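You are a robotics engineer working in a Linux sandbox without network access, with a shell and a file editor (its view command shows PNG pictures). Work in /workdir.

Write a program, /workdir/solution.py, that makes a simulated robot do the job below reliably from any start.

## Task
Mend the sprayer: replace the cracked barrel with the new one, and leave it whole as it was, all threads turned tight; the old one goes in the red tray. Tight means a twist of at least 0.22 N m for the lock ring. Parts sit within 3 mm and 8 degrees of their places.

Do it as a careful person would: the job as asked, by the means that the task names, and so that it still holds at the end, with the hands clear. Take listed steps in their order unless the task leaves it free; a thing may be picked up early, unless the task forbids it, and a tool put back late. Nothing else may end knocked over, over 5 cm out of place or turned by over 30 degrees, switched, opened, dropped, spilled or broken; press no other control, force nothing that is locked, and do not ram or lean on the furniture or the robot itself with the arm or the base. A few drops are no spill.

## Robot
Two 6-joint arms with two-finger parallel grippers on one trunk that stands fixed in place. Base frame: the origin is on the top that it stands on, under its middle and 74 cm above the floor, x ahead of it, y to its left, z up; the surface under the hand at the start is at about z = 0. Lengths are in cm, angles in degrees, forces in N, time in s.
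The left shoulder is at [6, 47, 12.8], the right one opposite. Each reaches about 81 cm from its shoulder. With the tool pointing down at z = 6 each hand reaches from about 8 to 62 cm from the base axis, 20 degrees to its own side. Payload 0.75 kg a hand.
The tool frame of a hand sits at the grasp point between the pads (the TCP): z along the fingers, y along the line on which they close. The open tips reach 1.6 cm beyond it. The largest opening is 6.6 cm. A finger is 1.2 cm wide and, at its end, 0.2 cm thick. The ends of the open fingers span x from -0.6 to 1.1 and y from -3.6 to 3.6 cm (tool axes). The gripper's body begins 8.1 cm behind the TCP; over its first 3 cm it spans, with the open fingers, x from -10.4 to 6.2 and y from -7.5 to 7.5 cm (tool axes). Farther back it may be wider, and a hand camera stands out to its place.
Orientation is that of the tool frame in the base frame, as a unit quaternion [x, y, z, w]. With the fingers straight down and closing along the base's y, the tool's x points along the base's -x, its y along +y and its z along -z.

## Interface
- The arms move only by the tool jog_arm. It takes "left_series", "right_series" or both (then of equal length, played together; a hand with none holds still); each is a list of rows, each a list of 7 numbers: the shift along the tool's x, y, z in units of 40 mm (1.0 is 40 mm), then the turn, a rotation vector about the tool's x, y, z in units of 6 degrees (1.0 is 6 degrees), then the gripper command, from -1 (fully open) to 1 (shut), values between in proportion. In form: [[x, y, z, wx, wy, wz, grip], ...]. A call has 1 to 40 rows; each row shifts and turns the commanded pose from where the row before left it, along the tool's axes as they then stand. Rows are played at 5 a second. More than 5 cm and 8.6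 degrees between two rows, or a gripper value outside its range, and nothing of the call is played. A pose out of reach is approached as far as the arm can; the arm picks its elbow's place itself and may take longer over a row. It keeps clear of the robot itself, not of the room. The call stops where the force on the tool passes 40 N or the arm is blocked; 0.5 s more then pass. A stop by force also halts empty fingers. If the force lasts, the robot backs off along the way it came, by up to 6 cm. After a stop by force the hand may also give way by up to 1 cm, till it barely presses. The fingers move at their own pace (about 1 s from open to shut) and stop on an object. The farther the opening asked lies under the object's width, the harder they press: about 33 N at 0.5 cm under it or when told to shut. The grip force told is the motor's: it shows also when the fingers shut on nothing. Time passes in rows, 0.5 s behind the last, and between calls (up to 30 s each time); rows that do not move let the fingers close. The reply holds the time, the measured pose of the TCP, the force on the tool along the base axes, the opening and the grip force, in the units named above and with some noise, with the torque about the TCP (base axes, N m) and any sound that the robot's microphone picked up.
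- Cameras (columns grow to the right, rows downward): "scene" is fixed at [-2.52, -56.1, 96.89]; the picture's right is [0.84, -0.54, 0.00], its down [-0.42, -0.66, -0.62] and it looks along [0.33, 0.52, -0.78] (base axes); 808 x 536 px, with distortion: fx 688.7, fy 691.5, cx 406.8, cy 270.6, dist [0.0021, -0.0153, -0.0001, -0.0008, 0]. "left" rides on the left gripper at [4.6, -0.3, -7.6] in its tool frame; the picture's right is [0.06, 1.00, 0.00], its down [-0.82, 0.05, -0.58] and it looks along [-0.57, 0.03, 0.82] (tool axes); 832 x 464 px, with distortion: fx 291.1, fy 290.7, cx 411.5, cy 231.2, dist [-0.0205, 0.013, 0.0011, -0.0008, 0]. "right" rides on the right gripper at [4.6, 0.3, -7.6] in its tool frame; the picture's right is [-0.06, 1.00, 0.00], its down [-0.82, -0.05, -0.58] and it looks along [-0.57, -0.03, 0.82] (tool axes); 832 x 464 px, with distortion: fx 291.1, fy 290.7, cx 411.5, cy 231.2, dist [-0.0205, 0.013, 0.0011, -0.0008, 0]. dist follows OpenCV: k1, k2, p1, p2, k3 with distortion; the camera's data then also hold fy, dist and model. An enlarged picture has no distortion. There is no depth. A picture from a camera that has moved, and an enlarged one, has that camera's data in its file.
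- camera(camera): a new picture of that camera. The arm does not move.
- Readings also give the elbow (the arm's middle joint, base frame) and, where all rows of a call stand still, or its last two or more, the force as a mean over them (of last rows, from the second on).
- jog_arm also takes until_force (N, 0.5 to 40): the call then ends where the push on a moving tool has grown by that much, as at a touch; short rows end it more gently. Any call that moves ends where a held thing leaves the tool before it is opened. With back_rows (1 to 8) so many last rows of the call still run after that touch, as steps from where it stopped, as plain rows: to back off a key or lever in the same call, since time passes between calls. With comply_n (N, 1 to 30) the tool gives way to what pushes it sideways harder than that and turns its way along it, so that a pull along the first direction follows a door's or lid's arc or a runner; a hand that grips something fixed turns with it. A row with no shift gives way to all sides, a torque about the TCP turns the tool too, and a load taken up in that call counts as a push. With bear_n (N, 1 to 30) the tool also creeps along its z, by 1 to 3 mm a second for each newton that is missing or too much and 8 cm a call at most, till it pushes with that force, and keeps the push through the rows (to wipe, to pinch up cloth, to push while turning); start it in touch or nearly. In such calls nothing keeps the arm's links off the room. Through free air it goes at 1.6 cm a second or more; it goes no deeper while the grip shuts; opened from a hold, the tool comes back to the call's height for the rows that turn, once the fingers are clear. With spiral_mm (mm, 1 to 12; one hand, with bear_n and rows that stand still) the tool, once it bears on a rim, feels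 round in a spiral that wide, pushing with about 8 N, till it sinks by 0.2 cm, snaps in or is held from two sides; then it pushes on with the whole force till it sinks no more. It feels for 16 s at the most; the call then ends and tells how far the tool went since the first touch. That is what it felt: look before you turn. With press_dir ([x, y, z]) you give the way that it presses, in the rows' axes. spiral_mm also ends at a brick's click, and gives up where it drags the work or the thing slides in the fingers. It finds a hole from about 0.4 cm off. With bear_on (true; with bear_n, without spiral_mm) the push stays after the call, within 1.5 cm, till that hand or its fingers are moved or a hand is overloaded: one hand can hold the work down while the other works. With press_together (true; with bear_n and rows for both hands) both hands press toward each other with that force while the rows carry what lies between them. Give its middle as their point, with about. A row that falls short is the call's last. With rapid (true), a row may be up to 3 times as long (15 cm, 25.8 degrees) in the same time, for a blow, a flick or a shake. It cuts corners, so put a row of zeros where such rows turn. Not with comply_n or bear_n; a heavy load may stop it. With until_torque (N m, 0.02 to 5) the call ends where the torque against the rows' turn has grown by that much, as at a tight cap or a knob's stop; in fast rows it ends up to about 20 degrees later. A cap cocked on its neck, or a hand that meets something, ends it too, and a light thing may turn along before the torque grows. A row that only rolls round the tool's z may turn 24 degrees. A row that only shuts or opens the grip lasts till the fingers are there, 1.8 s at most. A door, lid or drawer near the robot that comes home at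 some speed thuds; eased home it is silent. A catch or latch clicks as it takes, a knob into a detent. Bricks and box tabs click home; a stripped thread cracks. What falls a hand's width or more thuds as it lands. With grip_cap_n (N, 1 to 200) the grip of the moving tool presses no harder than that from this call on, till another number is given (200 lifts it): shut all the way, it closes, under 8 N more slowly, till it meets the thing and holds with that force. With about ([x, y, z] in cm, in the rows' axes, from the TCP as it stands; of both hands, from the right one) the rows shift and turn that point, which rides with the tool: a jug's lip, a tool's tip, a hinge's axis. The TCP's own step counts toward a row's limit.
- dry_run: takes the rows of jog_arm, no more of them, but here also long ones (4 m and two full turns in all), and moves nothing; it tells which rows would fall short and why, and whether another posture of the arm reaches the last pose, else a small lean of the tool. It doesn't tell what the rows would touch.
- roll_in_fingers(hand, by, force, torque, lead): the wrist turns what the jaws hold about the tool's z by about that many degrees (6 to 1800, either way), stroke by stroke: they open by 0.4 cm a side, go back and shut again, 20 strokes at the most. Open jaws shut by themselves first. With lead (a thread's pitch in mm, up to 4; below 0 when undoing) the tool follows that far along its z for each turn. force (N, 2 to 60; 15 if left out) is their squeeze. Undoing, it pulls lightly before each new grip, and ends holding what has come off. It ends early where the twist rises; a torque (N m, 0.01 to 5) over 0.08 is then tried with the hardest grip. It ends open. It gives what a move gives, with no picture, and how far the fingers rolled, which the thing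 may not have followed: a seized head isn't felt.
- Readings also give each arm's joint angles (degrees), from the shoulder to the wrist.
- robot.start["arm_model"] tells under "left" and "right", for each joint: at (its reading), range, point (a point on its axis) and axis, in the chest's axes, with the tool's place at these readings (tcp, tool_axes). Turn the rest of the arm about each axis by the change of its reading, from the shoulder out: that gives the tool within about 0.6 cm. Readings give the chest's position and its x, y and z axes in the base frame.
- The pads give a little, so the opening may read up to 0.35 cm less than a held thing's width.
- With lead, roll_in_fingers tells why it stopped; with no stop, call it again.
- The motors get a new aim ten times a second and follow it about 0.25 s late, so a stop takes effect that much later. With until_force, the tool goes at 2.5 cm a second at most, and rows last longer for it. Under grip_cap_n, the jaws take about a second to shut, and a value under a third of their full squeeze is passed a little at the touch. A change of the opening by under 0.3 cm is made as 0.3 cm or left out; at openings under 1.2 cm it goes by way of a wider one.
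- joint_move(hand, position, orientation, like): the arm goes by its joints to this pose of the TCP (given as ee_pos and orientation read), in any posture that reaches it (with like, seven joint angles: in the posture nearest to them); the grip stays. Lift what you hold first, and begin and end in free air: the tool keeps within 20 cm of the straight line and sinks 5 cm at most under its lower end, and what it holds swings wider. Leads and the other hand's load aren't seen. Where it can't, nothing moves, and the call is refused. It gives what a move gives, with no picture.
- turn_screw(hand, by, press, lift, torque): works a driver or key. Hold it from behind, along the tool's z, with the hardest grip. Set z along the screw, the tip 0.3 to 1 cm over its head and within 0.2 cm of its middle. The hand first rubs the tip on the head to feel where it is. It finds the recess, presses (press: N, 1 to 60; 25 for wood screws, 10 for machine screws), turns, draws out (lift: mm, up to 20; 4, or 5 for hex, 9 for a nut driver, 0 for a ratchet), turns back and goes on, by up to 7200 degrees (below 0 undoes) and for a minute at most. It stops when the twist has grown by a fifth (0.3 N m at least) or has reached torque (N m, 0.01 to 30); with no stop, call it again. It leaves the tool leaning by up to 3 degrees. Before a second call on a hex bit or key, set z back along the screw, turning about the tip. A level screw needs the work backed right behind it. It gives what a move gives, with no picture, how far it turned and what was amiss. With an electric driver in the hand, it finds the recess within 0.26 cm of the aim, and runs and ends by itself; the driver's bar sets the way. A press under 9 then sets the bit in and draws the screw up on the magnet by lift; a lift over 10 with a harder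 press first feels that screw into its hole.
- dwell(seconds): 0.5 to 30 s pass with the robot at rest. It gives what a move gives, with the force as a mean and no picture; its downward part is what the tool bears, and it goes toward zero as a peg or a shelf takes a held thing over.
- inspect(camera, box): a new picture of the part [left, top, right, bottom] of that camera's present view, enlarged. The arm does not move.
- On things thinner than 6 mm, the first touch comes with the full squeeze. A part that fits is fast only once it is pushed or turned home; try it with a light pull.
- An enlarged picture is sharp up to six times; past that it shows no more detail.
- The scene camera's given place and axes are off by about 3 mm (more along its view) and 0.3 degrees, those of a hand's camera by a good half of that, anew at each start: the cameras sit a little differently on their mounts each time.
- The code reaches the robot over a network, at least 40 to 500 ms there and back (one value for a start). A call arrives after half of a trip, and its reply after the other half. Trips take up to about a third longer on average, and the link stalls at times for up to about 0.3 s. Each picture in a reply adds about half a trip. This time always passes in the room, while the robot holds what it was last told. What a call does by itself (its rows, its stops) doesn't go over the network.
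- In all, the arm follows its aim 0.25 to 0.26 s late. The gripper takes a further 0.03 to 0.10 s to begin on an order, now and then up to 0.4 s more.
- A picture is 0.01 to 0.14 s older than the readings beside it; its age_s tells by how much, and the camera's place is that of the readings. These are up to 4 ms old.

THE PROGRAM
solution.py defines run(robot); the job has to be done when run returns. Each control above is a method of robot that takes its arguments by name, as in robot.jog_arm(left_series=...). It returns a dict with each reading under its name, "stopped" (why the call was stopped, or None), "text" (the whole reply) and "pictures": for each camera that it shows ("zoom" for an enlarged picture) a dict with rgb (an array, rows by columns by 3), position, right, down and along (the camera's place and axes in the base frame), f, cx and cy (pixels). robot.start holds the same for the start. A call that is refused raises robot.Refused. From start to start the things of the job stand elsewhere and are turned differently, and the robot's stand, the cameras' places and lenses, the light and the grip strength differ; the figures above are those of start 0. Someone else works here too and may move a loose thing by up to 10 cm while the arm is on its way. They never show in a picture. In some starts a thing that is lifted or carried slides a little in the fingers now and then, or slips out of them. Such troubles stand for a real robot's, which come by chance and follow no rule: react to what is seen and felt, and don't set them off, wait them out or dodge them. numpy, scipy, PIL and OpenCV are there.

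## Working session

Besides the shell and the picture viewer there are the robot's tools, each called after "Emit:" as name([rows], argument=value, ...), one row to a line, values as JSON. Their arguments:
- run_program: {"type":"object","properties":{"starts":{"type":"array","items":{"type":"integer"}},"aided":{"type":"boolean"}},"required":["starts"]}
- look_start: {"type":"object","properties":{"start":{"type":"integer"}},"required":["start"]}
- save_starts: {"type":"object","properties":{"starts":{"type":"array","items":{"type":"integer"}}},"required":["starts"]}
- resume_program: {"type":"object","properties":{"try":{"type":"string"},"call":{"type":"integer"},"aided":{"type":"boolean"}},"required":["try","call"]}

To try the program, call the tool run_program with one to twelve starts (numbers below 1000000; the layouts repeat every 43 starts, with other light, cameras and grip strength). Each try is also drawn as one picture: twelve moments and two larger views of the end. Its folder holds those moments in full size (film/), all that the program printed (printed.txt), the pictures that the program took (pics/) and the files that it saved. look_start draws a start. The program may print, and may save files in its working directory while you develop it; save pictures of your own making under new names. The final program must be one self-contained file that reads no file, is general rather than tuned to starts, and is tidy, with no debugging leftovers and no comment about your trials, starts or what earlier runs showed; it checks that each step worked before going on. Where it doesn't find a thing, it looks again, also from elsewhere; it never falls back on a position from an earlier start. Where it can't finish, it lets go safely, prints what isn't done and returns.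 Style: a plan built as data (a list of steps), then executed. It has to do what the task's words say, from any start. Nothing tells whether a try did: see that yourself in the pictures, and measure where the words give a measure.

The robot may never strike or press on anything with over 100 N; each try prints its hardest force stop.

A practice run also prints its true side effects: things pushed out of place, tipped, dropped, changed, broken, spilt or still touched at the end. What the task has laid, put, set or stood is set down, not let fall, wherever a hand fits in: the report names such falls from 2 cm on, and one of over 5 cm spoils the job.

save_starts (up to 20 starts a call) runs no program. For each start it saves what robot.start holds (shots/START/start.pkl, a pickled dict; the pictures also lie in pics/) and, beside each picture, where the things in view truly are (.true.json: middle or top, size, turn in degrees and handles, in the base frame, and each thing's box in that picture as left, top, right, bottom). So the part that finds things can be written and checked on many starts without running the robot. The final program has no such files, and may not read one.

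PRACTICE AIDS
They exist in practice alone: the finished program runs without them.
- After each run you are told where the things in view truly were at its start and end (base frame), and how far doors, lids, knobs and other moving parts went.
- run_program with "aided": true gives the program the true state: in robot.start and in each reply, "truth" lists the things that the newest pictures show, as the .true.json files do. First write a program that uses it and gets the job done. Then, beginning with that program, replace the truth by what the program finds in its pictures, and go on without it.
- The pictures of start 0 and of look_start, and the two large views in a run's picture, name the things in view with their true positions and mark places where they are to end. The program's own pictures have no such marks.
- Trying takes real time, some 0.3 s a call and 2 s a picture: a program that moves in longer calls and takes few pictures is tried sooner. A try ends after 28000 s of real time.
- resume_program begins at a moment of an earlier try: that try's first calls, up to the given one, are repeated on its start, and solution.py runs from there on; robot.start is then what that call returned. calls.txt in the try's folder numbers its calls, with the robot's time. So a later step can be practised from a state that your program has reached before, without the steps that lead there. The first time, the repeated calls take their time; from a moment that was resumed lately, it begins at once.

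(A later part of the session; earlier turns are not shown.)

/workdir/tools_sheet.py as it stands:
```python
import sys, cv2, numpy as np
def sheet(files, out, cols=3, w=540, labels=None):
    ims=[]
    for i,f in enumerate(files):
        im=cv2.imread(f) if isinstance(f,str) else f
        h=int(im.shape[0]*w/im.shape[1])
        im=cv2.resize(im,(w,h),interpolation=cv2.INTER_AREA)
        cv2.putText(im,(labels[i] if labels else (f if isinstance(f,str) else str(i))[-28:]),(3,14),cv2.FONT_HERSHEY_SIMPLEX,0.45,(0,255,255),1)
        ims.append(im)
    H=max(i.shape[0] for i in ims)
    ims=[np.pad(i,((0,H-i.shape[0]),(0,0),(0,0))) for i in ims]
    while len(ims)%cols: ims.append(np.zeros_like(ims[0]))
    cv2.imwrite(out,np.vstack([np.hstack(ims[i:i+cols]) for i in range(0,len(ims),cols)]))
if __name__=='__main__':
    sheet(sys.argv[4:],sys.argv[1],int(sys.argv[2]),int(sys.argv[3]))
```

```bash
cd /workdir && cat src/h_rig.py src/i_handling.py
```

```text
# ---------------------------------------------------------------- getting about and finding things

ROOMY = 3.0
SEARCH_SPOTS = [vec(x, y, 0) for x, y in ((28, 0), (28, -22), (28, 24), (12, -14), (12, 18), (44, -10), (44, 16),
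                                          (28, 44), (28, -38), (20, 66))]


def as_it_rests(thing, pose):
    """A fitted pose, made plumb if the thing stands and level about its axis if it lies."""
    middle = pose(thing.middle)
    if 30 < pose.tilt < 150:
        R = spin(bearing(pose.axis)) @ turn([0, pose.tilt, 0])
    else:
        R = swing(pose.axis, UP * np.sign(pose.axis[2])) @ pose.R
    return Pose(middle - R @ thing.middle, R)


class Rig:
    """Both arms, the cameras and the bench. An arm that holds nothing waits at home while the other moves."""

    def __init__(self, robot):
        self.robot, self.bench = robot, Bench()
        readings = dict(robot.start)
        self.left, self.right = self.arms = [Arm(robot, side, readings) for side in ("left", "right")]

    @property
    def sprayer(self):
        return self.bench.places[SPRAYER]

    def other(self, arm):
        return self.right if arm is self.left else self.left

    def gaps(self, arm, postures, but=(), opening=None):
        """For each posture and ball of the arm: the gap to what is known by shape, and to the rest."""
        balls = arm.balls(postures, opening)[:, :-4]
        centres, radii = balls[..., :3], balls[..., 3]
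        known, other = self.bench.distances(centres, but), self.other(arm)
        if other not in but:
            theirs = other.balls(other.posture)[0]
            to_other = (cdist(centres.reshape(-1, 3), theirs[:, :3]) - theirs[:, 3]).min(axis=1)
            known = np.minimum(known, to_other.reshape(radii.shape))
        return known - radii, self.bench.room_at(centres) - radii

    def rate(self, arm, choices, but=(), opening=None):
        """How good each choice (a row of poses) is: about the room it leaves, in cm; -inf if it won't do.
        The fingers and their load may come close to the table and into what is only charted."""
        rows = [postures_for(arm.side, poses) for poses in choices]
        able = [k for k, postures in enumerate(rows) if postures is not None]
        ratings = np.full(len(choices), -np.inf)
        if able:
            but = [*but] + [self.other(arm)] * (self.other(arm).load is None)
            known, rest = self.gaps(arm, np.vstack([rows[k] for k in able]), but, opening)
            tips = known.shape[1] - len(PALM_BALLS) - 10
            room = np.minimum(np.minimum(known, rest)[:, tips:].min(axis=1), known[:, :tips].min(axis=1) + 1)
            room = np.where(room > 0.3, room.clip(0, ROOMY) + 0.3 * rest[:, :10].min(axis=1).clip(-2, 1), -np.inf)
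            ratings[able] = room.reshape(len(able), -1).min(axis=1) - [strain(rows[k]) for k in able]
        return ratings

    def shortfall(self, arm, corners):
        """By how much a route comes too near something. Near its ends it may be as tight as they are."""
        postures = np.vstack([between(a, b) for a, b in zip(corners, corners[1:])])
        way = np.r_[0, np.cumsum(np.linalg.norm(np.diff(links(arm.side, postures)[3], axis=0), axis=1))][:, None]
        return max((np.minimum(np.minimum(gap[0] + 0.2 * way, gap[-1] + 0.2 * (way[-1] - way)), ROOMY) - gap).max()
                   for gap in self.gaps(arm, postures))

    def cross(self, arm, goal):
        """Go to a pose through free air: straight there if that is clear, else over or round what is in the way."""
        start, end = arm.posture, posture_for(arm.side, goal)
        if end is None:
            raise Trouble(f"the {arm.side} arm can't reach {goal.p.round(1)}")
        routes = [[start, end]]
        for height, drawn_in in itertools.product((14, 21, 28, 35), (0, 10, 20)):
            up, over = (lifted(arm.side, posture, height, drawn_in) for posture in (start, end))
            straight_up, straight_over = (lifted(arm.side, posture, height, 0) for posture in (start, end))
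            routes += [[start, up, end], [start, over, end], [start, up, over, end],
                       [start, straight_up, up, over, straight_over, end]]
        routes.sort(key=lambda corners: sum(len(between(a, b)) for a, b in zip(corners, corners[1:])))
        tried = []
        for corners in routes:
            tried.append((self.shortfall(arm, corners), corners))
            if tried[-1][0] < 0.4:
                break
        shortfall, corners = min(tried, key=lambda case: case[0])
        if shortfall > ROOMY - 0.8:
            raise Trouble(f"the {arm.side} arm finds no clear way to {goal.p.round(1)}")
        arm.follow(corners, BRISK if arm.load else FAST)

    def go_home(self, arm):
        home = Pose(arm.shoulder * (1, 1, 0) + (23, 0, 33), pointing(0))
        if max(arm.pose.gap(home)) > 6:
            self.cross(arm, home)

    def travel(self, arm, goal):
        if self.other(arm).load is None:
            self.go_home(self.other(arm))
        self.cross(arm, goal)

    def go_to_look(self, arm, thing, point, aside=0):
        """Bring the hand's camera to where it sees a point, from `aside` of the shoulder's bearing."""
        choices, drawbacks = [], []
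        for swung, back, above in itertools.product((0, -25, 25, -50, 50), (12, 18, 24, 32), (0, 5, 10)):
            heading = bearing(point - arm.shoulder) + aside + swung
            height = max(21, thing.height + 3) + above
            pose = Pose(point * (1, 1, 0) + spin(heading) @ (-back, 0, height), pointing(heading))
            eye = pose(CAMERA_PLACE)
            hidden = cast(self.bench.placed(thing) + [(TRUNK, Pose())], eye, unit(point - eye)[None])[0][0]
            choices.append([pose])
            drawbacks.append(abs(swung) / 50 + back / 12 + above / 10 + 3 * (hidden < length(point - eye)))
        ratings = self.rate(arm, choices) - drawbacks
        if np.isfinite(ratings.max()):
            self.travel(arm, choices[ratings.argmax()][0])
        return np.isfinite(ratings.max())

    def view(self, arm=None):
        """A new picture from a hand's camera, or from the scene camera."""
        name = arm.side if arm else "scene"
        picture = self.robot.camera(camera=name)["pictures"][name]
        view = View(picture, arm.pose @ arm.pose_as_read.inverse() if arm else Pose())
        for each in self.arms:
            balls = arm_balls(each.side, each.posture, each.read("grip_width"))[0] + (0, 0, 0, 0.6)
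            view.block_by_balls(balls[-14:] if each is arm else balls)
        for hull, side in itertools.product(FINGER_HULLS if arm else (), (-1, 1)):
            view.block_by_hull(arm.pose((hull + (0, arm.read("grip_width") / 2 + 0.1, 0)) * (1, side, 1)))
        return view

    def locate(self, view, thing, radius):
        """Fit a thing within `radius` of where it was; if it isn't there, anywhere in the view."""
        pose, fits = self.bench.places.get(thing), []
        if pose:
            loads = [(arm.load.shape, arm.pose @ arm.hold) for arm in self.arms if isinstance(arm.load, Part)]
            fits.append(fit_outline(view, self.bench.shape(thing), pose, pose(thing.middle),
                                    (radius, 0.3 + 0.1 * radius, 0.7 + 0.5 * radius, 6), radius,
                                    self.bench.placed(thing) + loads))
        if not fits or fits[0].merit < 0.6:
            fits.append(self.bench.hunt(view, thing))
        return best(fits)[0]

    def sight(self, arm, thing, radius):
        """Look at a thing with a hand's camera and note its place. The sprayer, while it stands free,
        also shows the arm how it is off. Returns the view, or None if the thing isn't seen."""
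        view, before = self.view(arm), self.bench.places.get(thing)
        fit = self.locate(view, thing, radius)
        if not fit:
            return None
        if thing is not SPRAYER:
            self.bench.note(thing, as_it_rests(thing, fit.pose))
        elif self.right.load is SPRAYER and self.right.grips(HANDLE_WIDTH):
            self.bench.note(thing, fit.pose)
        else:
            stayed = before and not arm.errors.any() and (np.less(before.gap(fit.pose), (4.5, 12))).all()
            true, level = (before, 1.0) if stayed else (fit.pose, 20.0)
            middle = Pose(thing.middle)
            change = arm.learn(fit.pose @ middle, standing(*true(thing.middle)[:2], true.yaw) @ middle,
                               (level, level, 0.25, 0.7, 0.7, 1.2 * level))
            view.pose = change @ view.pose
            self.bench.note(thing, as_it_rests(thing, change @ fit.pose))
        return view

    def overlook(self, *things):
        """Chart the table from the scene camera, after noting where it shows these things."""
        view = self.view()
        for thing in things:
            fit = self.locate(view, thing, 3.0)
            if fit:
                self.bench.places[thing] = as_it_rests(thing, fit.pose)
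        self.bench.chart(view, "scene")

    def find(self, thing, arms=None):
        """Get a close look at a thing: where it is thought to be, then from elsewhere, then all over."""
        arms = arms or [arm for arm in self.arms if arm.load is None]
        if thing not in self.bench.places:
            self.overlook(thing)
        hint = self.bench.places.get(thing)
        looks = [(hint(thing.middle), aside) for aside in (0, 50, -50) if hint]
        for point, aside in looks + [(spot, 0) for spot in SEARCH_SPOTS]:
            arm = min(arms, key=lambda arm: arm.reach_to(point) - 10 * (arm is self.left))
            if self.go_to_look(arm, thing, point, aside):
                view = self.sight(arm, thing, 4.0)
                if view:
                    return self.bench.chart(view, "hand")
        self.bench.places.pop(thing, None)
        raise Trouble(f"the {thing.name} is nowhere to be seen")


# ---------------------------------------------------------------- picking up and setting down

HANDY = 2.5  # the most awkwardness of a spot where a part is left to wait


def comings(tool):
    """The poses that the hand passes as it comes to a part on the table and leaves."""
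    return [tool.backed(7), tool, tool.raised(6)]


class Handling(Rig):
    """Carrying the round parts, with the fingers always closing along the part's own y."""

    work_place = None

    def opening_for(self, part):
        return min(OPEN, part.width + 3.0)

    def grasps(self, arm, part, leans):
        """The best way to take a part from the table at each lean: (rating, the part's pose, grasp)."""
        ways = []
        for lean, roll in itertools.product(leans, (0, 180)):
            grasp = part.grasp(lean, roll)
            angles = [angle for angle in range(-180, 180, 15) if lean or not roll]
            places = [self.bench.places[part].turned(angle) for angle in angles]
            able = [k for k, place in enumerate(places) if abs(place.R[2, 1]) < 0.1 and (place @ grasp).axis[2] < -0.2]
            ratings = self.rate(arm, [comings(places[k] @ grasp) for k in able], [part], self.opening_for(part))
            ratings += [0.6 * (angles[k] == 0) - lean / 100 for k in able]
            if able and np.isfinite(ratings.max()):
                ways.append((ratings.max(), places[able[ratings.argmax()]], grasp))
        return sorted(ways, key=lambda way: -way[0])

    def awkwardness(self, part, spots):
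        """How ill some spots on the table suit a part that is to wait for the left hand."""
        reach = self.left.reach_to(spots)
        work, sprayer = (np.linalg.norm((spots - pose.p)[:, :2], axis=1) for pose in (self.work_place, self.sprayer))
        crowd = np.minimum(self.bench.distances(spots + 9 * UP, [part]), self.bench.distances(spots, [part]) + 3)
        return (0.03 * work + 0.25 * (reach - 46).clip(0) + 0.25 * (25 - reach).clip(0)
                + 0.25 * (18 - np.minimum(work, sprayer)).clip(0) + 0.25 * (11 - crowd).clip(0)
                + 0.08 * (10 - spots[:, 0]).clip(0))

    def ways_down(self, arm, part, hold, places, costs):
        """The best of some poses to set a part down in: (rating, pose)."""
        tools = [place @ hold.inverse() for place in places]
        ratings = self.rate(arm, [comings(tool) for tool in tools], [part], self.opening_for(part)) - costs
        return ratings.max(), places[ratings.argmax()]

    def parking(self, arm, part, hold, tilt=0):
        """Where on the bare table an arm can best leave a part: (rating, pose)."""
        spots = GRID[::2, ::2].reshape(-1, 3)
        bare = self.bench.bare_within[cells(spots)]
        able = (bare > part.radius + 1) & (self.bench.distances(spots, [part]) > part.radius + 3)
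        able &= arm.reach_to(spots) < 57 + 20 * length(hold.axis[:2])
        spots = spots[able]
        awkwardness = self.awkwardness(part, spots)
        costs = awkwardness + (awkwardness > 0.9 * HANDY) + 0.3 * (part.radius + 4 - bare[able]).clip(0)
        order = np.argsort(costs)
        for first in range(0, min(len(order), 400), 20):
            cases = list(itertools.product(order[first:first + 20], range(0, 360, 30)))
            way = self.ways_down(arm, part, hold, [part.resting(*spots[k, :2], tilt, yaw) for k, yaw in cases],
                                 costs[[k for k, _ in cases]])
            if np.isfinite(way[0]):
                return way
        return -np.inf, None

    def close_on(self, arm, part, grasp):
        arm.shut(part.squeeze)
        if not arm.grips(part.width):
            raise Trouble(f"the fingers didn't close on the {part.name}")
        arm.load, arm.hold = part, grasp.inverse()

    def pick_up(self, arm, part, place, grasp):
        self.bench.places[part] = place
        arm.opening = self.opening_for(part)
        self.travel(arm, (place @ grasp).backed(7))
        for radius, back in ((3.0, 2.5), (0.8, 0.0)):
            seen = self.sight(arm, part, radius) and self.bench.places[part]
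            if not seen or length(seen.p - place.p) > 4 or angle_between(seen.axis, place.axis) > 25:
                self.bench.places.pop(part)
                raise Trouble(f"the {part.name} isn't where it was")
            place = self.bench.places[part] = Pose(seen.p, swing(place.axis, seen.axis) @ place.R)
            goal = (place @ grasp).backed(back)
            arm.move(goal.backed(1.5), BRISK if back else SLOW)
            arm.settle(goal, 0.15 + 0.1 * back)
        self.close_on(arm, part, grasp)
        self.bench.places.pop(part)
        arm.move(arm.pose.raised(5), SLOW)

    def check_hold(self, arm, view):
        """See how the load now sits in the fingers."""
        if not arm.grips(arm.load.width):
            raise Trouble(f"the {arm.load.name} has slipped")
        fit = fit_outline(view, arm.load.shape, arm.pose @ arm.hold, arm.pose.p, (0.2, 0.25, 3, 0.1), 0.8,
                          self.bench.placed())
        if fit:
            arm.hold = arm.pose.inverse() @ fit.pose

    def set_down(self, arm, place):
        """Lower the load, from over its place, till it rests there, and leave it."""
        part = arm.load
        arm.settle((place @ arm.hold.inverse()).raised(1.2), 0.4)
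        owed = arm.sink(3.0)
        if owed is None or abs((arm.pose @ arm.hold).p[2] - place.p[2]) > 1.2:
            raise Trouble(f"the {part.name} didn't come to rest")
        arm.ease(owed)
        self.bench.places[part] = as_it_rests(part, arm.pose @ arm.hold)
        arm.load = None
        arm.open(self.opening_for(part))
        arm.move(arm.pose.backed(6), SLOW)

    def park(self, arm, tilt=0):
        rating, place = self.parking(arm, arm.load, arm.hold, tilt)
        if place is None:
            raise Trouble(f"there is no room to set the {arm.load.name} down")
        self.travel(arm, (place @ arm.hold.inverse()).raised(5))
        self.check_hold(arm, self.view(arm))
        self.set_down(arm, place)

    def is_at_hand(self, part):
        place = self.bench.places[part]
        return (place.tilt < 10 and bool(self.grasps(self.left, part, [0]))
                and (self.right.load is SPRAYER or self.awkwardness(part, place.p[None])[0] < HANDY))

    def bring(self, part):
        """Get a part to stand upright where the left hand can take it from above. That may take
        the right hand first, or laying it on its side if it is upside down."""
        for _ in range(5):
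            if part not in self.bench.places:
                self.find(part)
            if self.is_at_hand(part):
                return
            tilts = (90, -90) if self.bench.places[part].tilt > 150 else (0,)
            ways = [(rating + self.parking(arm, part, grasp.inverse(), tilt)[0] - 5 * bool(arm.load), arm, place, grasp, tilt)
                    for arm in self.arms for rating, place, grasp in self.grasps(arm, part, part.holds)[:4]
                    for tilt in tilts]
            rating, arm, place, grasp, tilt = max(ways, key=lambda way: way[0], default=[-np.inf] * 5)
            if not np.isfinite(rating):
                break
            if arm.load is SPRAYER:
                self.let_go_of_sprayer()
            self.pick_up(arm, part, place, grasp)
            self.park(arm, tilt)
        raise Trouble(f"the {part.name} is out of the hands' reach")
```

```bash
cd /workdir && cat src/j_job.py dev/build.py dev/tail.py dev/t11.py
```

```text
# ---------------------------------------------------------------- the job

HANDLE_GRASPS = [Pose(HANDLE_BAR, pointing(180 + aside, pitch)).backed(0.2)
                 for aside in range(-75, 76, 15) for pitch in (15, 25, 35, 45)]
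HANDLE_OPENING, STEADYING_FORCE = 5.0, 15
# What the right hand has to keep out of: the sprayer but for its bar, and the left hand turning over it.
ROUND_THE_HANDLE = BODY + HANDLE[:2] + lathe("black", (15, 3.5), (22.5, 7.0), (22.5, 11.0), (45, 11.0))
STROKE = 270


class Job(Handling):
    """The right hand slides the sprayer to where the left can work on it from above, and steadies it."""

    first_place = None
    handle_grasp = None

    def survey(self):
        for arm in self.arms:
            self.go_home(arm)
        self.overlook(SPRAYER, TRAY, NEW_BARREL)
        for arm in (self.right, self.left):
            self.find(SPRAYER, [arm])
        self.find(TRAY, [self.left])
        self.find(NEW_BARREL)
        self.overlook()

    def scraping(self, targets):
        """By how much the sprayer would come too near something on its straight way to each target."""
        start = self.sprayer.p * (1, 1, 0)
        way = start + np.linspace(0, 1, 16)[:, None, None] * (targets - start)
        room = np.minimum(self.bench.free_within[cells(way)] + 0.5,
                          self.bench.distances(way + UP, [SPRAYER, NEW_BARREL])) - SPRAYER.radius
        wanted = np.minimum(2.0, room[0] + 0.2 * np.linalg.norm(way - start, axis=2))
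        return (wanted - room).max(axis=0).clip(0)

    def rate_handle_grasps(self, target, but=()):
        arm, rows = self.right, []
        for grasp in HANDLE_GRASPS:
            rows.append([(self.sprayer @ grasp).backed(7)]
                        + [self.sprayer.toward(target, share) @ grasp for share in np.linspace(0, 1, 5)])
        ratings = self.rate(arm, rows, [SPRAYER, *but], HANDLE_OPENING)
        for k in np.flatnonzero(np.isfinite(ratings)):
            balls = arm.balls(postures_for(arm.side, rows[k])[-1], HANDLE_OPENING)[0]
            gaps = distance_to(ROUND_THE_HANDLE, target, balls[:, :3]) - balls[:, 3]
            room = min(gaps[:10].min() + 1.5, gaps[10:].min())
            ratings[k] += (min(room, ROOMY) - ROOMY if room > 1 else -np.inf) - abs(HANDLE_GRASPS[k].axis[1])
        return ratings

    def choose_work_place(self):
        spots = GRID[::2, ::2].reshape(-1, 3)
        spots = np.vstack([self.sprayer.p * (1, 1, 0), spots])
        reach = self.left.reach_to(spots)
        headroom = np.minimum(self.bench.distances(spots + 27 * UP, [SPRAYER]), self.bench.room_at(spots + 27 * UP))
        spots = spots[(reach > 28) & (reach < 45.5) & (headroom > 13)]
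        costs = (0.1 * np.linalg.norm(spots - self.sprayer.p, axis=1) + 2 * self.scraping(spots)
                 + 0.4 * (self.left.reach_to(spots) - 41).clip(0))
        ways = []
        for k in np.argsort(costs)[:60]:
            if ways and max(way[0] for way in ways) > ROOMY - 1 - costs[k]:
                break
            target = standing(*spots[k, :2], self.sprayer.yaw)
            ways.append((self.rate_handle_grasps(target, [NEW_BARREL]).max() - costs[k], target))
        rating, self.work_place = max(ways, key=lambda way: way[0])
        if not np.isfinite(rating):
            raise Trouble("there is no place where both hands reach the sprayer")

    def grip_handle(self, force):
        self.right.shut(force)
        if not self.right.grips(HANDLE_WIDTH):
            raise Trouble("the fingers didn't close on the sprayer's handle")
        self.right.load, self.right.hold = SPRAYER, self.right.pose.inverse() @ self.sprayer

    def slide(self, target):
        arm = self.right
        start = arm.pose
        end = start.shifted((target.p - self.sprayer.p) * (1, 1, 0))
        legs = int(start.gap(end)[0] / 6) + 1
        for share in np.arange(1, legs + 1) / legs:
            arm.move(start.toward(end, share), SLOW)
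        self.bench.places[SPRAYER] = self.sprayer.shifted((arm.pose.p - start.p) * (1, 1, 0))
        if not arm.grips(HANDLE_WIDTH):
            raise Trouble("the sprayer's handle has slipped")

    def hold_sprayer(self):
        """Take the handle, slide the sprayer to the work place, let it settle there and steady it."""
        arm = self.right
        if arm.load is SPRAYER:
            return
        self.go_home(self.left)
        self.overlook()
        self.choose_work_place()
        planned = self.sprayer
        grasp = HANDLE_GRASPS[self.rate_handle_grasps(self.work_place).argmax()]
        arm.opening = HANDLE_OPENING
        self.travel(arm, (planned @ grasp).backed(7))
        if not self.sight(arm, SPRAYER, 3.0) or np.greater(self.sprayer.gap(planned), (3.0, 15)).any():
            self.find(SPRAYER, [arm])
            raise Trouble("the sprayer isn't where it was")
        self.first_place = self.first_place or self.sprayer
        arm.move((self.sprayer @ grasp).backed(2.5), SLOW)
        arm.settle(self.sprayer @ grasp, 0.2)
        self.grip_handle(200)
        self.slide(self.work_place)
        arm.open(HANDLE_OPENING)
        self.go_to_look(self.left, SPRAYER, self.sprayer(SPRAYER.middle))
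        if not self.sight(self.left, SPRAYER, 3.0) or self.left.reach_to(self.sprayer.p) > 47:
            raise Trouble("the sprayer didn't come along")
        self.grip_handle(STEADYING_FORCE)

    def let_go_of_sprayer(self):
        self.right.load = None
        self.right.open(HANDLE_OPENING)
        self.right.move(self.right.pose.backed(7), SLOW)

    def in_line(self, height, aside=0):
        """A part's pose on the sprayer's axis, turned as suits the left wrist."""
        heading = bearing(self.work_place.p - self.left.shoulder) + aside
        return (self.sprayer @ Pose(height * UP)).turned(heading - self.sprayer.yaw)

    def sight_sprayer(self, radius):
        view = self.sight(self.left, SPRAYER, radius)
        if not view:
            raise Trouble("the left hand's camera doesn't find the sprayer")
        return view

    def reach_for(self, part, aside=0):
        """Bring the open fingers down round a part that is in the sprayer."""
        def goal():
            return self.in_line(self.bench.fitted[part], aside) @ part.grasp()

        arm, top = self.left, max(height + each.height for each, height in self.bench.fitted.items())
        over = top + 2.6 - goal().p[2]
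        arm.opening = OPEN
        self.travel(arm, goal().raised(over + 3))
        self.sight_sprayer(2.0)
        arm.settle(goal().raised(over), 0.3)
        self.sight_sprayer(0.8)
        arm.move(goal().raised(over / 2), SLOW)
        arm.settle(goal(), 0.15)

    def draw_out(self, part):
        arm = self.left
        self.hold_sprayer()
        self.reach_for(part)
        self.close_on(arm, part, part.grasp())
        height = self.bench.fitted.pop(part)
        arm.move(arm.pose.raised(part.mouth + 2.5 - height), SLOW)

    def remove(self, part):
        if part in self.bench.fitted:
            self.draw_out(part)
            self.park(self.left)

    def stroke(self, sense):
        """Grip the ring afresh, with the wrist wound back for a stroke that way."""
        arm = self.left
        arm.open()
        arm.roll(-sense * STROKE / 2 - arm.posture[5])
        arm.settle(self.in_line(self.bench.fitted[RING], sense * STROKE / 2) @ RING.grasp(), 0.15)
        self.close_on(arm, RING, RING.grasp())
        arm.load = None

    def unscrew(self):
        arm = self.left
        self.hold_sprayer()
        self.reach_for(RING, -STROKE / 2)
        for count in range(1, 4):
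            self.stroke(-1)
            if count == 1:
                arm.roll(-30, 3.0)
            arm.move(arm.pose.raised(0.2))
            arm.roll(-STROKE / 2 - arm.posture[5], 14.0)
            self.bench.fitted[RING] = RING.seat + THREAD_PITCH * min(count * STROKE, THREAD_TURN) / 360
        arm.open()
        arm.move(arm.pose.raised(5))

    def discard(self, part):
        arm = self.left
        if part in self.bench.fitted:
            self.draw_out(part)
        for _ in range(3):
            tray = self.bench.places[TRAY]
            cases = list(itertools.product((0, -1.5, 1.5), (0, -3.5, 3.5), range(0, 360, 30)))
            rating, place = self.ways_down(arm, part, arm.hold, [tray @ standing(*case, TRAY_FLOOR) for case in cases],
                                           [0.2 * length(case[:2]) for case in cases])
            self.travel(arm, (place @ arm.hold.inverse()).raised(7))
            view = self.sight(arm, TRAY, 3.0)
            if view and length((self.bench.places[TRAY].p - tray.p)[:2]) < 3:
                break
        self.check_hold(arm, view)
        self.set_down(arm, place.shifted((self.bench.places[TRAY].p - tray.p) * (1, 1, 0)))

    def insert(self, part, seat, aside=0):
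        """Line the load up with the sprayer's axis and lower it till it bears on its seat."""
        def goal(height):
            return self.in_line(height, aside) @ arm.hold.inverse()

        def height():
            return (self.sprayer.inverse() @ arm.pose @ arm.hold).p[2]

        arm = self.left
        self.travel(arm, goal(part.mouth + 3))
        for _ in range(4):
            for radius, over in ((1.5, 1.6), (0.6, 0.7)):
                self.check_hold(arm, self.sight_sprayer(radius))
                arm.settle(goal(part.mouth + over), 0.1 * over + 0.03)
            owed = arm.sink(1.6)
            owed = owed or arm.sink(height() - seat - 0.8, 2.0) or arm.sink(2.5)
            if owed and abs(height() - seat) < 0.5:
                return owed
            arm.move(goal(part.mouth + 3), SLOW)
        raise Trouble(f"the {part.name} doesn't go in")

    def take_from_table(self, part):
        self.bring(part)
        self.hold_sprayer()
        self.pick_up(self.left, part, *self.grasps(self.left, part, [0])[0][1:])

    def install(self, part):
        arm = self.left
        self.take_from_table(part)
        arm.ease(self.insert(part, part.seat))
        arm.load, self.bench.fitted[part] = None, part.seat
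        arm.open()
        arm.move(arm.pose.raised(5), SLOW)
        self.sight_sprayer(0.8)

    def screw_on(self):
        arm = self.left
        loose = RING.seat + THREAD_PITCH * THREAD_TURN / 360
        self.take_from_table(RING)
        owed = self.insert(RING, loose, STROKE / 2)
        arm.load, self.bench.fitted[RING] = None, loose
        arm.roll(STROKE, 10.0)
        arm.ease(owed - 0.3)
        self.bench.fitted[RING] -= THREAD_PITCH * STROKE / 360

    def tighten(self):
        arm = self.left
        for count in range(3):
            self.stroke(1)
            start = arm.posture[5]
            stopped = arm.roll(STROKE, 10.0 if count == 0 else 3.0, until_torque=0.12)
            self.bench.fitted[RING] = max(RING.seat, self.bench.fitted[RING] - THREAD_PITCH * (arm.posture[5] - start) / 360)
            if stopped:
                break
        for _ in range(30):
            arm.roll(1.0)
            if arm.twist > 0.4:
                break
        arm.open()
        arm.move(arm.pose.raised(5), SLOW)
        self.sight_sprayer(0.8)

    def put_sprayer_back(self):
        self.go_home(self.left)
        self.hold_sprayer()
        self.grip_handle(200)
        self.slide(self.first_place)
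        self.let_go_of_sprayer()

    def stand_clear(self):
        for arm in self.arms:
            self.go_home(arm)


PLAN = [
    ("look over the table", Job.survey),
    ("choose a place to work", Job.choose_work_place),
    ("bring the new barrel within reach", Job.bring, NEW_BARREL),
    ("slide the sprayer there and steady it", Job.hold_sprayer),
    ("take off the dosing cup", Job.remove, CUP),
    ("take out the plunger", Job.remove, PLUNGER),
    ("unscrew the lock ring", Job.unscrew),
    ("take off the lock ring", Job.remove, RING),
    ("put the cracked barrel in the red tray", Job.discard, OLD_BARREL),
    ("put in the new barrel", Job.install, NEW_BARREL),
    ("start the lock ring on its thread", Job.screw_on),
    ("turn the lock ring tight", Job.tighten),
    ("put in the plunger", Job.install, PLUNGER),
    ("put on the dosing cup", Job.install, CUP),
    ("slide the sprayer back", Job.put_sprayer_back),
    ("take the hands clear", Job.stand_clear),
]


def carry_out(job, steps):
    for name, action, *arguments in steps:
        action(job, *arguments)
        print("done:", name)


def run(robot):
    carry_out(Job(robot), PLAN)
"""build.py final | build.py [resume=RUN,STEP] [upto=N] [exp=FILE]"""
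import sys,glob,pickle
src=''.join(open(f).read() for f in sorted(glob.glob('/workdir/src/*.py')))
o=dict(a.split('=') for a in sys.argv[1:] if '=' in a)
if 'final' not in sys.argv:
    res=tuple(map(int,o['resume'].split(','))) if 'resume' in o else None
    src+=f"\nRESUME={res}\nUPTO={o.get('upto')}\n"+open('/workdir/dev/tail.py').read()+(open(o['exp']).read() if 'exp' in o else '')
    if res:
        d=glob.glob('/workdir/runs/%03d_*'%res[0])[0]; print('resume',d.split('/')[-1],'call',pickle.load(open(d+'/points.pkl','rb'))[res[1]][0])
compile(src,'solution.py','exec'); open('/workdir/solution.py','w').write(src); print(src.count('\n'),'lines')


# ======================= development harness (never part of the final program) =======================
import io as _io, pickle as _pk, time as _tm, glob as _gl, traceback as _tb, sys as _sys
np.set_printoptions(precision=2, suppress=True, linewidth=200)
_G = globals()
_THINGS = {t.name: t for t in (SPRAYER, TRAY, OLD_BARREL, NEW_BARREL, RING, PLUNGER, CUP)}
_TN = {SPRAYER: 'hand sprayer', TRAY: 'red tray', OLD_BARREL: 'cracked barrel', NEW_BARREL: 'barrel', RING: 'lock ring', PLUNGER: 'pump plunger', CUP: 'dosing cup'}
class _S: robot = None; job = None; depth = 0; fits = []; pic = -1; truth = {}; t0 = _tm.time()
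class _Rec:
    def __init__(s, robot, n0=0):
        s.r = robot; s.start = robot.start; s.Refused = robot.Refused; s.n = n0; s.log = []; s.time = robot.start.get('time', 0)
    def __getattr__(s, name):
        f = getattr(s.r, name)
        def g(**kw):
            s.n += 1
            try: r = f(**kw)
            except s.Refused as e:
                s.log.append((s.n, name, kw, str(e))); _p('REFUSED', name, e); raise
            s.time = r.get('time', s.time)
            c = {k: v for k, v in r.items() if k != 'pictures'}
            c['pictures'] = {k: {**p, 'rgb': cv2.imencode('.png', np.asarray(p['rgb']), [cv2.IMWRITE_PNG_COMPRESSION, 1])[1]} for k, p in (r.get('pictures') or {}).items()}
            if c['pictures']:
                _S.pic = s.n; _S.truth = {t['name']: t for t in r.get('truth') or []}
            s.log.append((s.n, name, kw, c))
            extra = [l for l in r['text'].split('\n') if l and not l.startswith(('left_', 'right_', 'chest', 'time', 'left joints', 'right joints'))]
            if extra and name not in ('camera', 'inspect'): _p('  NOTE', name, extra)
            return r
        return g
def _p(*a): print('%3d %6.1f %s' % (_S.robot.n, _S.robot.time, ' ' * _S.depth), *a)
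def _f(x):
    if isinstance(x, Pose): return '<%s y%.0f t%.1f>' % (x.p, x.yaw, x.tilt)
    if isinstance(x, Thing): return x.name
    if isinstance(x, Arm): return x.side[0].upper()
    if isinstance(x, Fit): return 'q%.2f s%.2f %s' % (x.quality, x.share, _f(x.pose))
    if isinstance(x, View): return 'view'
    if isinstance(x, float): return '%.2f' % x
    if isinstance(x, (list, tuple)): return '[' + ' '.join(map(_f, x)) + ']'
    return str(x)
def _trace(cls, name, after=None, enter=True):
    if not hasattr(cls, name): return
    f = getattr(cls, name)
    def g(self, *a, **k):
        if enter: _p(name, *map(_f, ((self,) if isinstance(self, Arm) else ()) + a))
        _S.depth += 1; n = _S.robot.n
        try: r = f(self, *a, **k)
        except Trouble as e:
            if not hasattr(e, 'told'): _p('TROUBLE', e); e.told = 1
            raise
        finally: _S.depth -= 1
        if after: after(self, r, _S.robot.n - n, *a, **k)
        return r
    setattr(cls, name, g)
def _state(arm): return '%s w%.2f F%s tw%.2f q6 %.1f' % (arm.pose.p, arm.read('grip_width'), np.array(arm.read('contact_force')), arm.twist, arm.posture[5])
def _tr(thing):
    t = _S.truth.get(_TN[thing])
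    return 'TRUE %s y%.0f t%d' % (t['centre'], t['yaw'], t.get('tilt', 0)) if t else ''
def _mid(thing, pose): return pose(vec(.12, 0, 7.9) if thing is SPRAYER else thing.middle)
_fo = fit_outline
def fit_outline(view, shape, guess, pivot, freedom, radius, others=()):
    r = _fo(view, shape, guess, pivot, freedom, radius, others)
    if not _S.__dict__.get('hunting'): _keep(view, shape, guess, r, others, (pivot, freedom, radius))
    return r
def _keep(view, shape, guess, r, others, args):
    _S.fits.append(dict(n=_S.pic, cam=view.pose, blocked=cv2.imencode('.png', view.blocked_at.clip(0, 255).astype(np.uint8))[1], shape=shape, guess=guess, fit=r, others=others, args=args))
_hunt = Bench.hunt
def _hunt2(self, view, thing):
    _S.hunting = True; t = _tm.time()
    try: r = _hunt(self, view, thing)
    finally: _S.hunting = False
    _p('hunt', thing.name, _f(r), '%.1fs' % (_tm.time() - t)); _keep(view, self.shape(thing), r.pose, r, self.placed(thing), None); return r
Bench.hunt = _hunt2
for _n in 'go_home find pick_up set_down park bring hold_sprayer slide reach_for draw_out stroke insert recover'.split(): _trace(Job, _n)
_trace(Job, 'cross', lambda s, r, n, arm, goal: _p('travel', _f(arm), _f(goal), 'off', arm.pose.p - goal.p, '%.1f' % arm.pose.gap(goal)[1], 'q', arm.posture.round()), False)
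_trace(Job, 'locate', lambda s, r, n, view, thing, radius: _p('locate', thing.name, 'q%.2f s%.2f' % (r.quality, r.share), _mid(thing, r.pose), 'y%.1f t%.1f' % (r.pose.yaw, r.pose.tilt), _tr(thing)), False)
_trace(Job, 'check_hold', lambda s, r, n, arm, view: _p('hold', 'q%.2f s%.2f' % (_S.fits[-1]['fit'].quality, _S.fits[-1]['fit'].share), 'foot', arm.hold.p, 'axis', arm.hold.axis * 57.3, 'mid', _mid(arm.load, arm.pose @ arm.hold), _tr(arm.load)), False)
_trace(Job, 'choose_work_place', lambda s, r, n: _p('work place', _f(s.work_place), 'back', s.bench.back), False)
_trace(Arm, 'learn', lambda s, r, n, *a: _p('errors', _f(s), s.errors), False)
_trace(Arm, 'settle', lambda s, r, n, goal, *a, **k: _p('settle', _f(s), n, 'calls off', s.pose.p - goal.p, '%.1f' % s.pose.gap(goal)[1]), False)
_trace(Arm, 'sink', lambda s, r, n, *a, **k: _p('sink', _f(a), n, 'calls owed', _f(r), _state(s)), False)
for _n in ('shut', 'open', 'roll', 'ease'): _trace(Arm, _n, (lambda _n: lambda s, r, n, *a, **k: _p(_n, _f(s), _f(a), _f(r), _state(s)))(_n), False)
class _P(_pk.Pickler):
    def persistent_id(s, o):
        if isinstance(o, Thing): return ('thing', o.name)
        if isinstance(o, _Rec): return ('robot', '')
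        if isinstance(o, type) and _G.get(o.__name__) is o and o.__module__ == __name__: return ('class', o.__name__)
    def reducer_override(s, o):
        if type(o).__module__ == __name__ and not isinstance(o, type) and hasattr(o, '__dict__'): return (object.__new__, (type(o),), {k: v for k, v in o.__dict__.items() if k not in ('room',)})
        return NotImplemented
class _U(_pk.Unpickler):
    def persistent_load(s, i): return _THINGS[i[1]] if i[0] == 'thing' else _S.robot if i[0] == 'robot' else _G[i[1]]
def _dumps(o): b = _io.BytesIO(); _P(b).dump(o); return b.getvalue()
def _loads(b): return _U(_io.BytesIO(b)).load()
def run(robot):
    points = {}
    if RESUME:
        n, blob = _pk.load(open(_gl.glob('/workdir/runs/%03d_*' % RESUME[0])[0] + '/points.pkl', 'rb'))[RESUME[1]]
        _S.robot = _Rec(robot, n); job = _loads(blob); job.bench.redraw()
    else:
        _S.robot = _Rec(robot); job = Job(_S.robot); job.left.readings.pop('pictures', 0)
    first = RESUME[1] if RESUME else 0
    def marked(k, action):
        def g(job, *a):
            job.left.readings.pop('pictures', 0)
            if k not in points: points[k] = (_S.robot.n, _dumps(job))
            _p('=== STEP', k, PLAN[k][0], 'real %.0f s' % (_tm.time() - _S.t0))
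            return getattr(job, action.__name__)(*a) if action.__name__ != 'g' else action(job, *a)
        return g
    try:
        carry_out(job, [(st[0], marked(k, st[1]), *st[2:]) for k, st in enumerate(PLAN)][first:UPTO])
        if 'experiment' in _G: experiment(job)
    except Exception: print(_tb.format_exc())
    finally:
        _p('END real %.0f s cpu %.0f s' % (_tm.time() - _S.t0, _tm.process_time()))
        _pk.dump(points, open('points.pkl', 'wb')); _pk.dump(_S.robot.log, open('calls.pkl', 'wb')); open('fits.pkl', 'wb').write(_dumps(_S.fits))
from load import *
from scipy.optimize import minimize
D=[]
for s in range(20):
    st=start(s)
    for h in('left','right'):
        v=View(st['pictures'][h]); T=tool(st,h); v.pose=T.inverse()@v.pose; D.append((v,st[h+'_grip_width'],s,h))
def pts(G,w):
    G=np.array(G); t=np.linspace(.12,.88,8)[:,None,None]
    P=(G[:-1]+t*(G[1:]-G[:-1])).reshape(-1,3)+(0,w/2,0); A=np.tile(G[1:]-G[:-1],(8,1))
    return np.vstack([P,P*(1,-1,1)]),np.vstack([A,-A*(1,-1,1)])
def score(v,w,G,shifts,gap):
    P,A=pts(G,w); n=unit(v.project(P+.01*A)-v.project(P))[:,::-1]*(-1,1)*gap
    u=v.project(P-shifts[:,None]); d=v.sample(u+n)[...,0]-v.sample(u-n)[...,0]
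    return np.sqrt(d.clip(0)).mean(1)
def find(v,w,G):
    c=np.zeros(3)
    for step,half,gap in((.15,6,3.),(.05,3,1.5),(.015,3,1.)):
        S=c+step*np.array(list(itertools.product(range(-half,half+1),repeat=3))); sc=score(v,w,G,S,gap); c=S[sc.argmax()]
    return c,sc.max()
def geo(p): return [(p[0],p[1],-1.0),(p[2],0.05,1.6),(p[3],0,1.6),(p[4],0,-1.5)]
p=np.array([1.1,1.6,.8,-.2,-.75])
for it in range(6):
    R=[find(v,w,geo(p)) for v,w,_,_ in D]; C=np.array([r[0] for r in R]); m=C.mean(0)
    print(p,'mean',m,'sd',C.std(0),'score',np.mean([r[1] for r in R]),min(r[1] for r in R))
    C2=C-m*(1,0,0)
    f=lambda p:-np.mean([score(v,w,geo([1.1+p[2]-.8,*p[1:]]),c[None],1.5)[0] for (v,w,_,_),c in zip(D,C2)])
    p=minimize(f,p,method='Powell',options=dict(xtol=.003,ftol=1e-4,direc=np.eye(5)*.05)).x; p[0]=1.1+p[2]-.8
for (v,w,s,h),r in zip(D,R): print(s,h,r[0],'cam',r[0]@v.pose.R,'%.2f'%r[1])
ims=[]
for (v,w,s,h),r in list(zip(D,R))[:8]:
    im=v.rgb[:,:,::-1].copy(); k=2.; x0,y0=200,120; im=cv2.resize(im[y0:y0+170,x0:x0+430],None,fx=k,fy=k,interpolation=cv2.INTER_CUBIC)
    for u in (v.project(pts(geo(p),w)[0]-r[0])-(x0,y0)+.5)*k-.5: cv2.circle(im,tuple(u.round().astype(int).tolist()),1,(0,255,0),-1)
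    ims.append(im)
sheet(ims[:6],'/workdir/tmp/a.png',2,860)
```

```bash
cd /workdir; ls runs | tail -15; ls runs/012_start0; cat runs/012_start0/printed.txt | head -80; cat dev/fits.py dev/load.py dev/ed.py
```

```text
002_start0
003_start0
004_start0
005_start0
006_start0
007_start0
008_start0
009_start0
010_start0
011_start0
012_start0
calls.pkl
calls.txt
film
film.png
fits.pkl
pics
points.pkl
printed.txt
solution.py
  0    0.0  === STEP 0 look over the table real 0 s
  0    0.0  go_home L
  1    2.6      NOTE jog_arm ["left joints allow a turn about the tool's z of: [170.0, -170.0]"]
  1    2.6   travel L <[29. 47. 33.] y180 t180.0> off [ 0.21  0.12 -0.05] 0.5 q [  1. -21.  91.  -0. 109.   0.]
  1    2.6  go_home R
  2    2.6   hunt sprayer q0.91 s1.00 <[30.69  7.44 -0.14] y-76 t0.3> 3.0s
  2    2.6  locate sprayer q0.91 s1.00 [30.71  7.37  7.76] y-75.7 t0.3 TRUE [31.4, 7.7, 7.9] y-76 t0
  2    2.6   hunt red tray q0.98 s0.75 <[36.73 30.06 -0.69] y58 t3.9> 0.4s
  2    2.6  locate red tray q0.98 s0.75 [36.79 30.12  0.51] y58.5 t3.9 TRUE [37.3, 30.0, 1.2] y-123 t0
  2    2.6   hunt new barrel q0.74 s1.00 <[ 23.07 -10.97  -0.22] y-0 t1.6> 0.3s
  2    2.6  locate new barrel q0.74 s1.00 [ 22.98 -11.09   5.07] y-0.1 t1.6 TRUE [23.5, -10.9, 5.3] y38 t0
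  2    2.6  find sprayer [R]
  2    2.6   go_home L
  3   11.1      NOTE jog_arm ["right joints allow a turn about the tool's z of: [170.0, -170.0]"]
  3   11.1   travel R <[23.25 -8.89 27.  ] y-114 t180.0> off [-0.07 -0.17 -0.42] 1.1 q [ 66.  13.  66.  -1. 102.   0.]
  4   11.1   locate sprayer q0.93 s1.00 [32.2   7.65  7.72] y-76.6 t1.2 TRUE [31.4, 7.7, 7.9] y-76 t0
  4   11.1   errors R [ 0.07 -0.21 -0.09  1.05  0.37 -0.66]
  4   11.1  find sprayer [L]
  4   11.1   go_home R
  5   15.8       NOTE jog_arm ["right joints allow a turn about the tool's z of: [170.0, -170.0]"]
  5   15.8    travel R <[ 29. -47.  33.] y180 t180.0> off [ 0.52  0.12 -0.46] 1.2 q [ -1. -20.  92.   1. 109.  -1.]
  6   18.8      NOTE jog_arm ["left joints allow a turn about the tool's z of: [170.0, -170.0]"]
  6   18.8   travel L <[24.62 18.14 27.  ] y123 t180.0> off [-0.16  0.3  -0.17] 0.9 q [-57.  -3.  86.   0.  98.  -0.]
  7   18.8   locate sprayer q0.95 s1.00 [30.64  6.99  7.46] y-79.7 t0.2 TRUE [31.4, 7.7, 7.9] y-76 t0
  7   18.8   errors L [ 0.13 -0.29 -0.28 -0.07  0.39 -3.52]
  7   18.8  find red tray [L]
  7   18.8   go_home R
  8   22.5      NOTE jog_arm ["left joints allow a turn about the tool's z of: [170.0, -170.0]"]
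  8   22.5   travel L <[26.27 35.89 21.  ] y151 t180.0> off [ 0.2  -0.52 -0.03] 0.7 q [-29. -23. 117.  -0.  87.   0.]
  9   22.5   locate red tray q0.97 s1.00 [37.61 29.55  1.13] y56.6 t2.5 TRUE [37.3, 30.0, 1.2] y-123 t0
  9   22.5  find new barrel
  9   22.5   go_home L
 10   25.8       NOTE jog_arm ["left joints allow a turn about the tool's z of: [170.0, -170.0]"]
 10   25.8    travel L <[29. 47. 33.] y180 t180.0> off [-0.36  0.01 -0.31] 0.6 q [  1. -22.  93.  -0. 109.   0.]
 11   29.1      NOTE jog_arm ["right joints allow a turn about the tool's z of: [170.0, -170.0]"]
 11   29.1   travel R <[ 17.85 -21.94  21.  ] y-115 t180.0> off [ 0.06 -0.16  0.25] 0.7 q [ 65. -16. 110.  -1.  86.   0.]
 12   29.1   locate new barrel q0.75 s1.00 [ 23.62 -10.14   4.57] y-0.1 t0.3 TRUE [23.5, -10.9, 5.3] y38 t0
done: look over the table
 13   29.1  === STEP 1 choose a place to work real 27 s
 13   29.1  work place <[28. 13.  0.] y-76 t0.0> back 45.11028194995264
done: choose a place to work
 13   29.1  === STEP 2 bring the new barrel within reach real 29 s
 13   29.1  bring new barrel
 13   29.1   pick_up R new barrel <[ 23.62 -10.14  -0.73] y-0 t0.0> <[-0.21  0.   10.77] y180 t165.0>
 13   29.1    go_home L
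 14   36.2       NOTE jog_arm ["right joints allow a turn about the tool's z of: [90.0, -250.0]"]
 14   36.2    travel R <[ 21.61 -10.14  16.81] y180 t165.0> off [-0.18 -0.2  -0.55] 0.8 q [ 74.   6.  96. -15.  75.  78.]
 15   36.2    locate new barrel q0.72 s1.00 [ 23.36 -10.77   5.  ] y-0.1 t0.3 TRUE [23.5, -10.9, 5.3] y38 t0
 16   38.7      NOTE jog_arm ["right joints allow a turn about the tool's z of: [90.0, -250.0]"]
 17   40.5       NOTE jog_arm ["right joints allow a turn about the tool's z of: [90.0, -250.0]"]
 17   40.5    settle R 1 calls off [ 0.09  0.02 -0.1 ] 0.1
 18   40.5    locate new barrel q0.68 s1.00 [ 23.32 -10.77   5.06] y-0.1 t0.2 TRUE [23.5, -10.9, 5.3] y38 t0
 19   43.0      NOTE jog_arm ["right joints allow a turn about the tool's z of: [90.0, -250.0]"]
 20   44.5       NOTE jog_arm ["right joints allow a turn about the tool's z of: [90.0, -250.0]"]
 20   44.5    settle R 1 calls off [-0.03 -0.01  0.  ] 0.0
 21   46.3       NOTE jog_arm ["right joints allow a turn about the tool's z of: [90.0, -250.0]"]
 21   46.3    shut R [200] None [ 23.09 -10.81  10.46] w3.65 F[-1.4 -2.2  3.8] tw-0.04 q6 78.4
 21   46.3    TROUBLE the fingers didn't close on the new barrel
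Traceback (most recent call last):
  File "solution.py", line 1652, in run
    carry_out(job, [(st[0], marked(k, st[1]), *st[2:]) for k, st in enumerate(PLAN)][first:UPTO])
    ~~~~~~~~~^^^^^^^^^^^^^^^^^^^^^^^^^^^^^^^^^^^^^^^^^^^^^^^^^^^^^^^^^^^^^^^^^^^^^^^^^^^^^^^^^^^^
  File "solution.py", line 1534, in carry_out
    action(job, *arguments)
    ~~~~~~^^^^^^^^^^^^^^^^^
  File "solution.py", line 1649, in g
    return getattr(job, action.__name__)(*a) if action.__name__ != 'g' else action(job, *a)
           ~~~~~~~~~~~~~~~~~~~~~~~~~~~~~^^^^
  File "solution.py", line 1588, in g
    try: r = f(self, *a, **k)
             ~^^^^^^^^^^^^^^^
  File "solution.py", line 1241, in bring
    self.pick_up(arm, part, place, grasp)
    ~~~~~~~~~~~~^^^^^^^^^^^^^^^^^^^^^^^^^
  File "solution.py", line 1588, in g
    try: r = f(self, *a, **k)
             ~^^^^^^^^^^^^^^^
  File "solution.py", line 1185, in pick_up
    self.close_on(arm, part, grasp)
    ~~~~~~~~~~~~~^^^^^^^^^^^^^^^^^^
"""fits.py RUN [call numbers...] [-full] -> tmp/a.png overlays of the fits"""
from load import *
RESUME=None;UPTO=None
exec(open('/workdir/dev/tail.py').read()); fit_outline=_fo; Bench.hunt=_hunt
def rundir(n): return glob.glob('/workdir/runs/%03d_*'%n)[0]
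def calls(n): return {c[0]:c for c in pickle.load(open(rundir(n)+'/calls.pkl','rb'))}
def fits(n): return _loads(open(rundir(n)+'/fits.pkl','rb').read())
def picture(C,k):
    p=dict(list(C[k][3]['pictures'].values())[0]); p['rgb']=cv2.imdecode(p['rgb'],1); return p
def view_of(C,f):
    v=View(picture(C,f['n'])); v.pose=f['cam']; b=cv2.imdecode(f['blocked'],0).astype(np.float32); b[b==255]=1e3; v.blocked_at=b; return v
if __name__=='__main__':
    n=int(sys.argv[1]); ks=[int(a) for a in sys.argv[2:] if a[0]!='-']; C=calls(n); ims=[];labels=[]
    full='-full' in sys.argv; W=660 if full or '-big' in sys.argv else 400
    for f in fits(n):
        if ks and f['n'] not in ks: continue
        ims.append(draw(view_of(C,f),[(f['shape'],f['fit'].pose)],crop=not full,size=W,others=f['others'])); labels.append('%d q%.2f s%.2f'%(f['n'],f['fit'].quality,f['fit'].share))
    sheet(ims,'/workdir/tmp/a.png',min(len(ims),3 if W>400 else 5),W,labels); print(len(ims))
import glob,pickle,sys,json,time
sys.path.insert(0,'/workdir')
def source(upto='z'):
    return ''.join(open(f).read() for f in sorted(glob.glob('/workdir/src/*.py')) if f.split('/')[-1][0]<=upto)
open('/workdir/tmp/all.py','w').write(source())
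exec(compile(source(),'/workdir/tmp/all.py','exec'))
np.set_printoptions(precision=2,suppress=True,linewidth=170)
from tools_sheet import sheet
def log(n): return pickle.load(open(glob.glob(f'/workdir/runs/{n:03d}_*')[0]+'/log.pkl','rb'))
def start(s): return pickle.load(open(f'/workdir/shots/{s}/start.pkl','rb'))
def truths(s):
    T={}
    for c in('scene','left','right'):
        for t in json.load(open(f'/workdir/shots/{s}/pics/000_{c}.true.json'))['things']: T[t['name']]=t
    return T
def draw(view,items,crop=True,size=540,others=()):
    im=view.rgb[:,:,::-1].copy(); m=view.blocked_at<999; im[m]=im[m]//4*3+np.array([40,0,0],np.uint8)
    E=[Edges(view,s,p,others,step=.2) for s,p in items]; px=np.vstack([e.pixels for e in E]+[np.zeros((0,2))])
    lo,hi=(px.min(0),px.max(0)) if crop and len(px) else (np.zeros(2),view.size)
    mid=(lo+hi)/2; w=max(hi[0]-lo[0],(hi[1]-lo[1])*1.33)*(1.15 if crop else 1)+8; k=size/w
    M=np.array([[k,0,size/2-k*mid[0]],[0,k,size*.375-k*mid[1]]]); im=cv2.warpAffine(im,M,(size,int(size*.75)),flags=cv2.INTER_CUBIC)
    for u in px@M[:,:2].T+M[:,2]: cv2.circle(im,(int(u[0]*8),int(u[1]*8)),7 if crop else 4,(0,255,0),-1,cv2.LINE_AA,3)
    return im
def truth(e,name):
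    for t in e['truth'] or []:
        if t['name']==name: return t
def qof(st,h): return np.delete(st[h+'_joint angles'],2)*MIRRORS[h]
def tool(st,h): return Pose(st[h+'_ee_pos'],Rotation.from_quat(st[h+'_orientation']).as_matrix())
def sub(p,*pairs):
    p='/workdir/'+p; s=open(p).read()
    for a,b in pairs:
        assert s.count(a)==1,(s.count(a),a); s=s.replace(a,b)
    open(p,'w').write(s)
```

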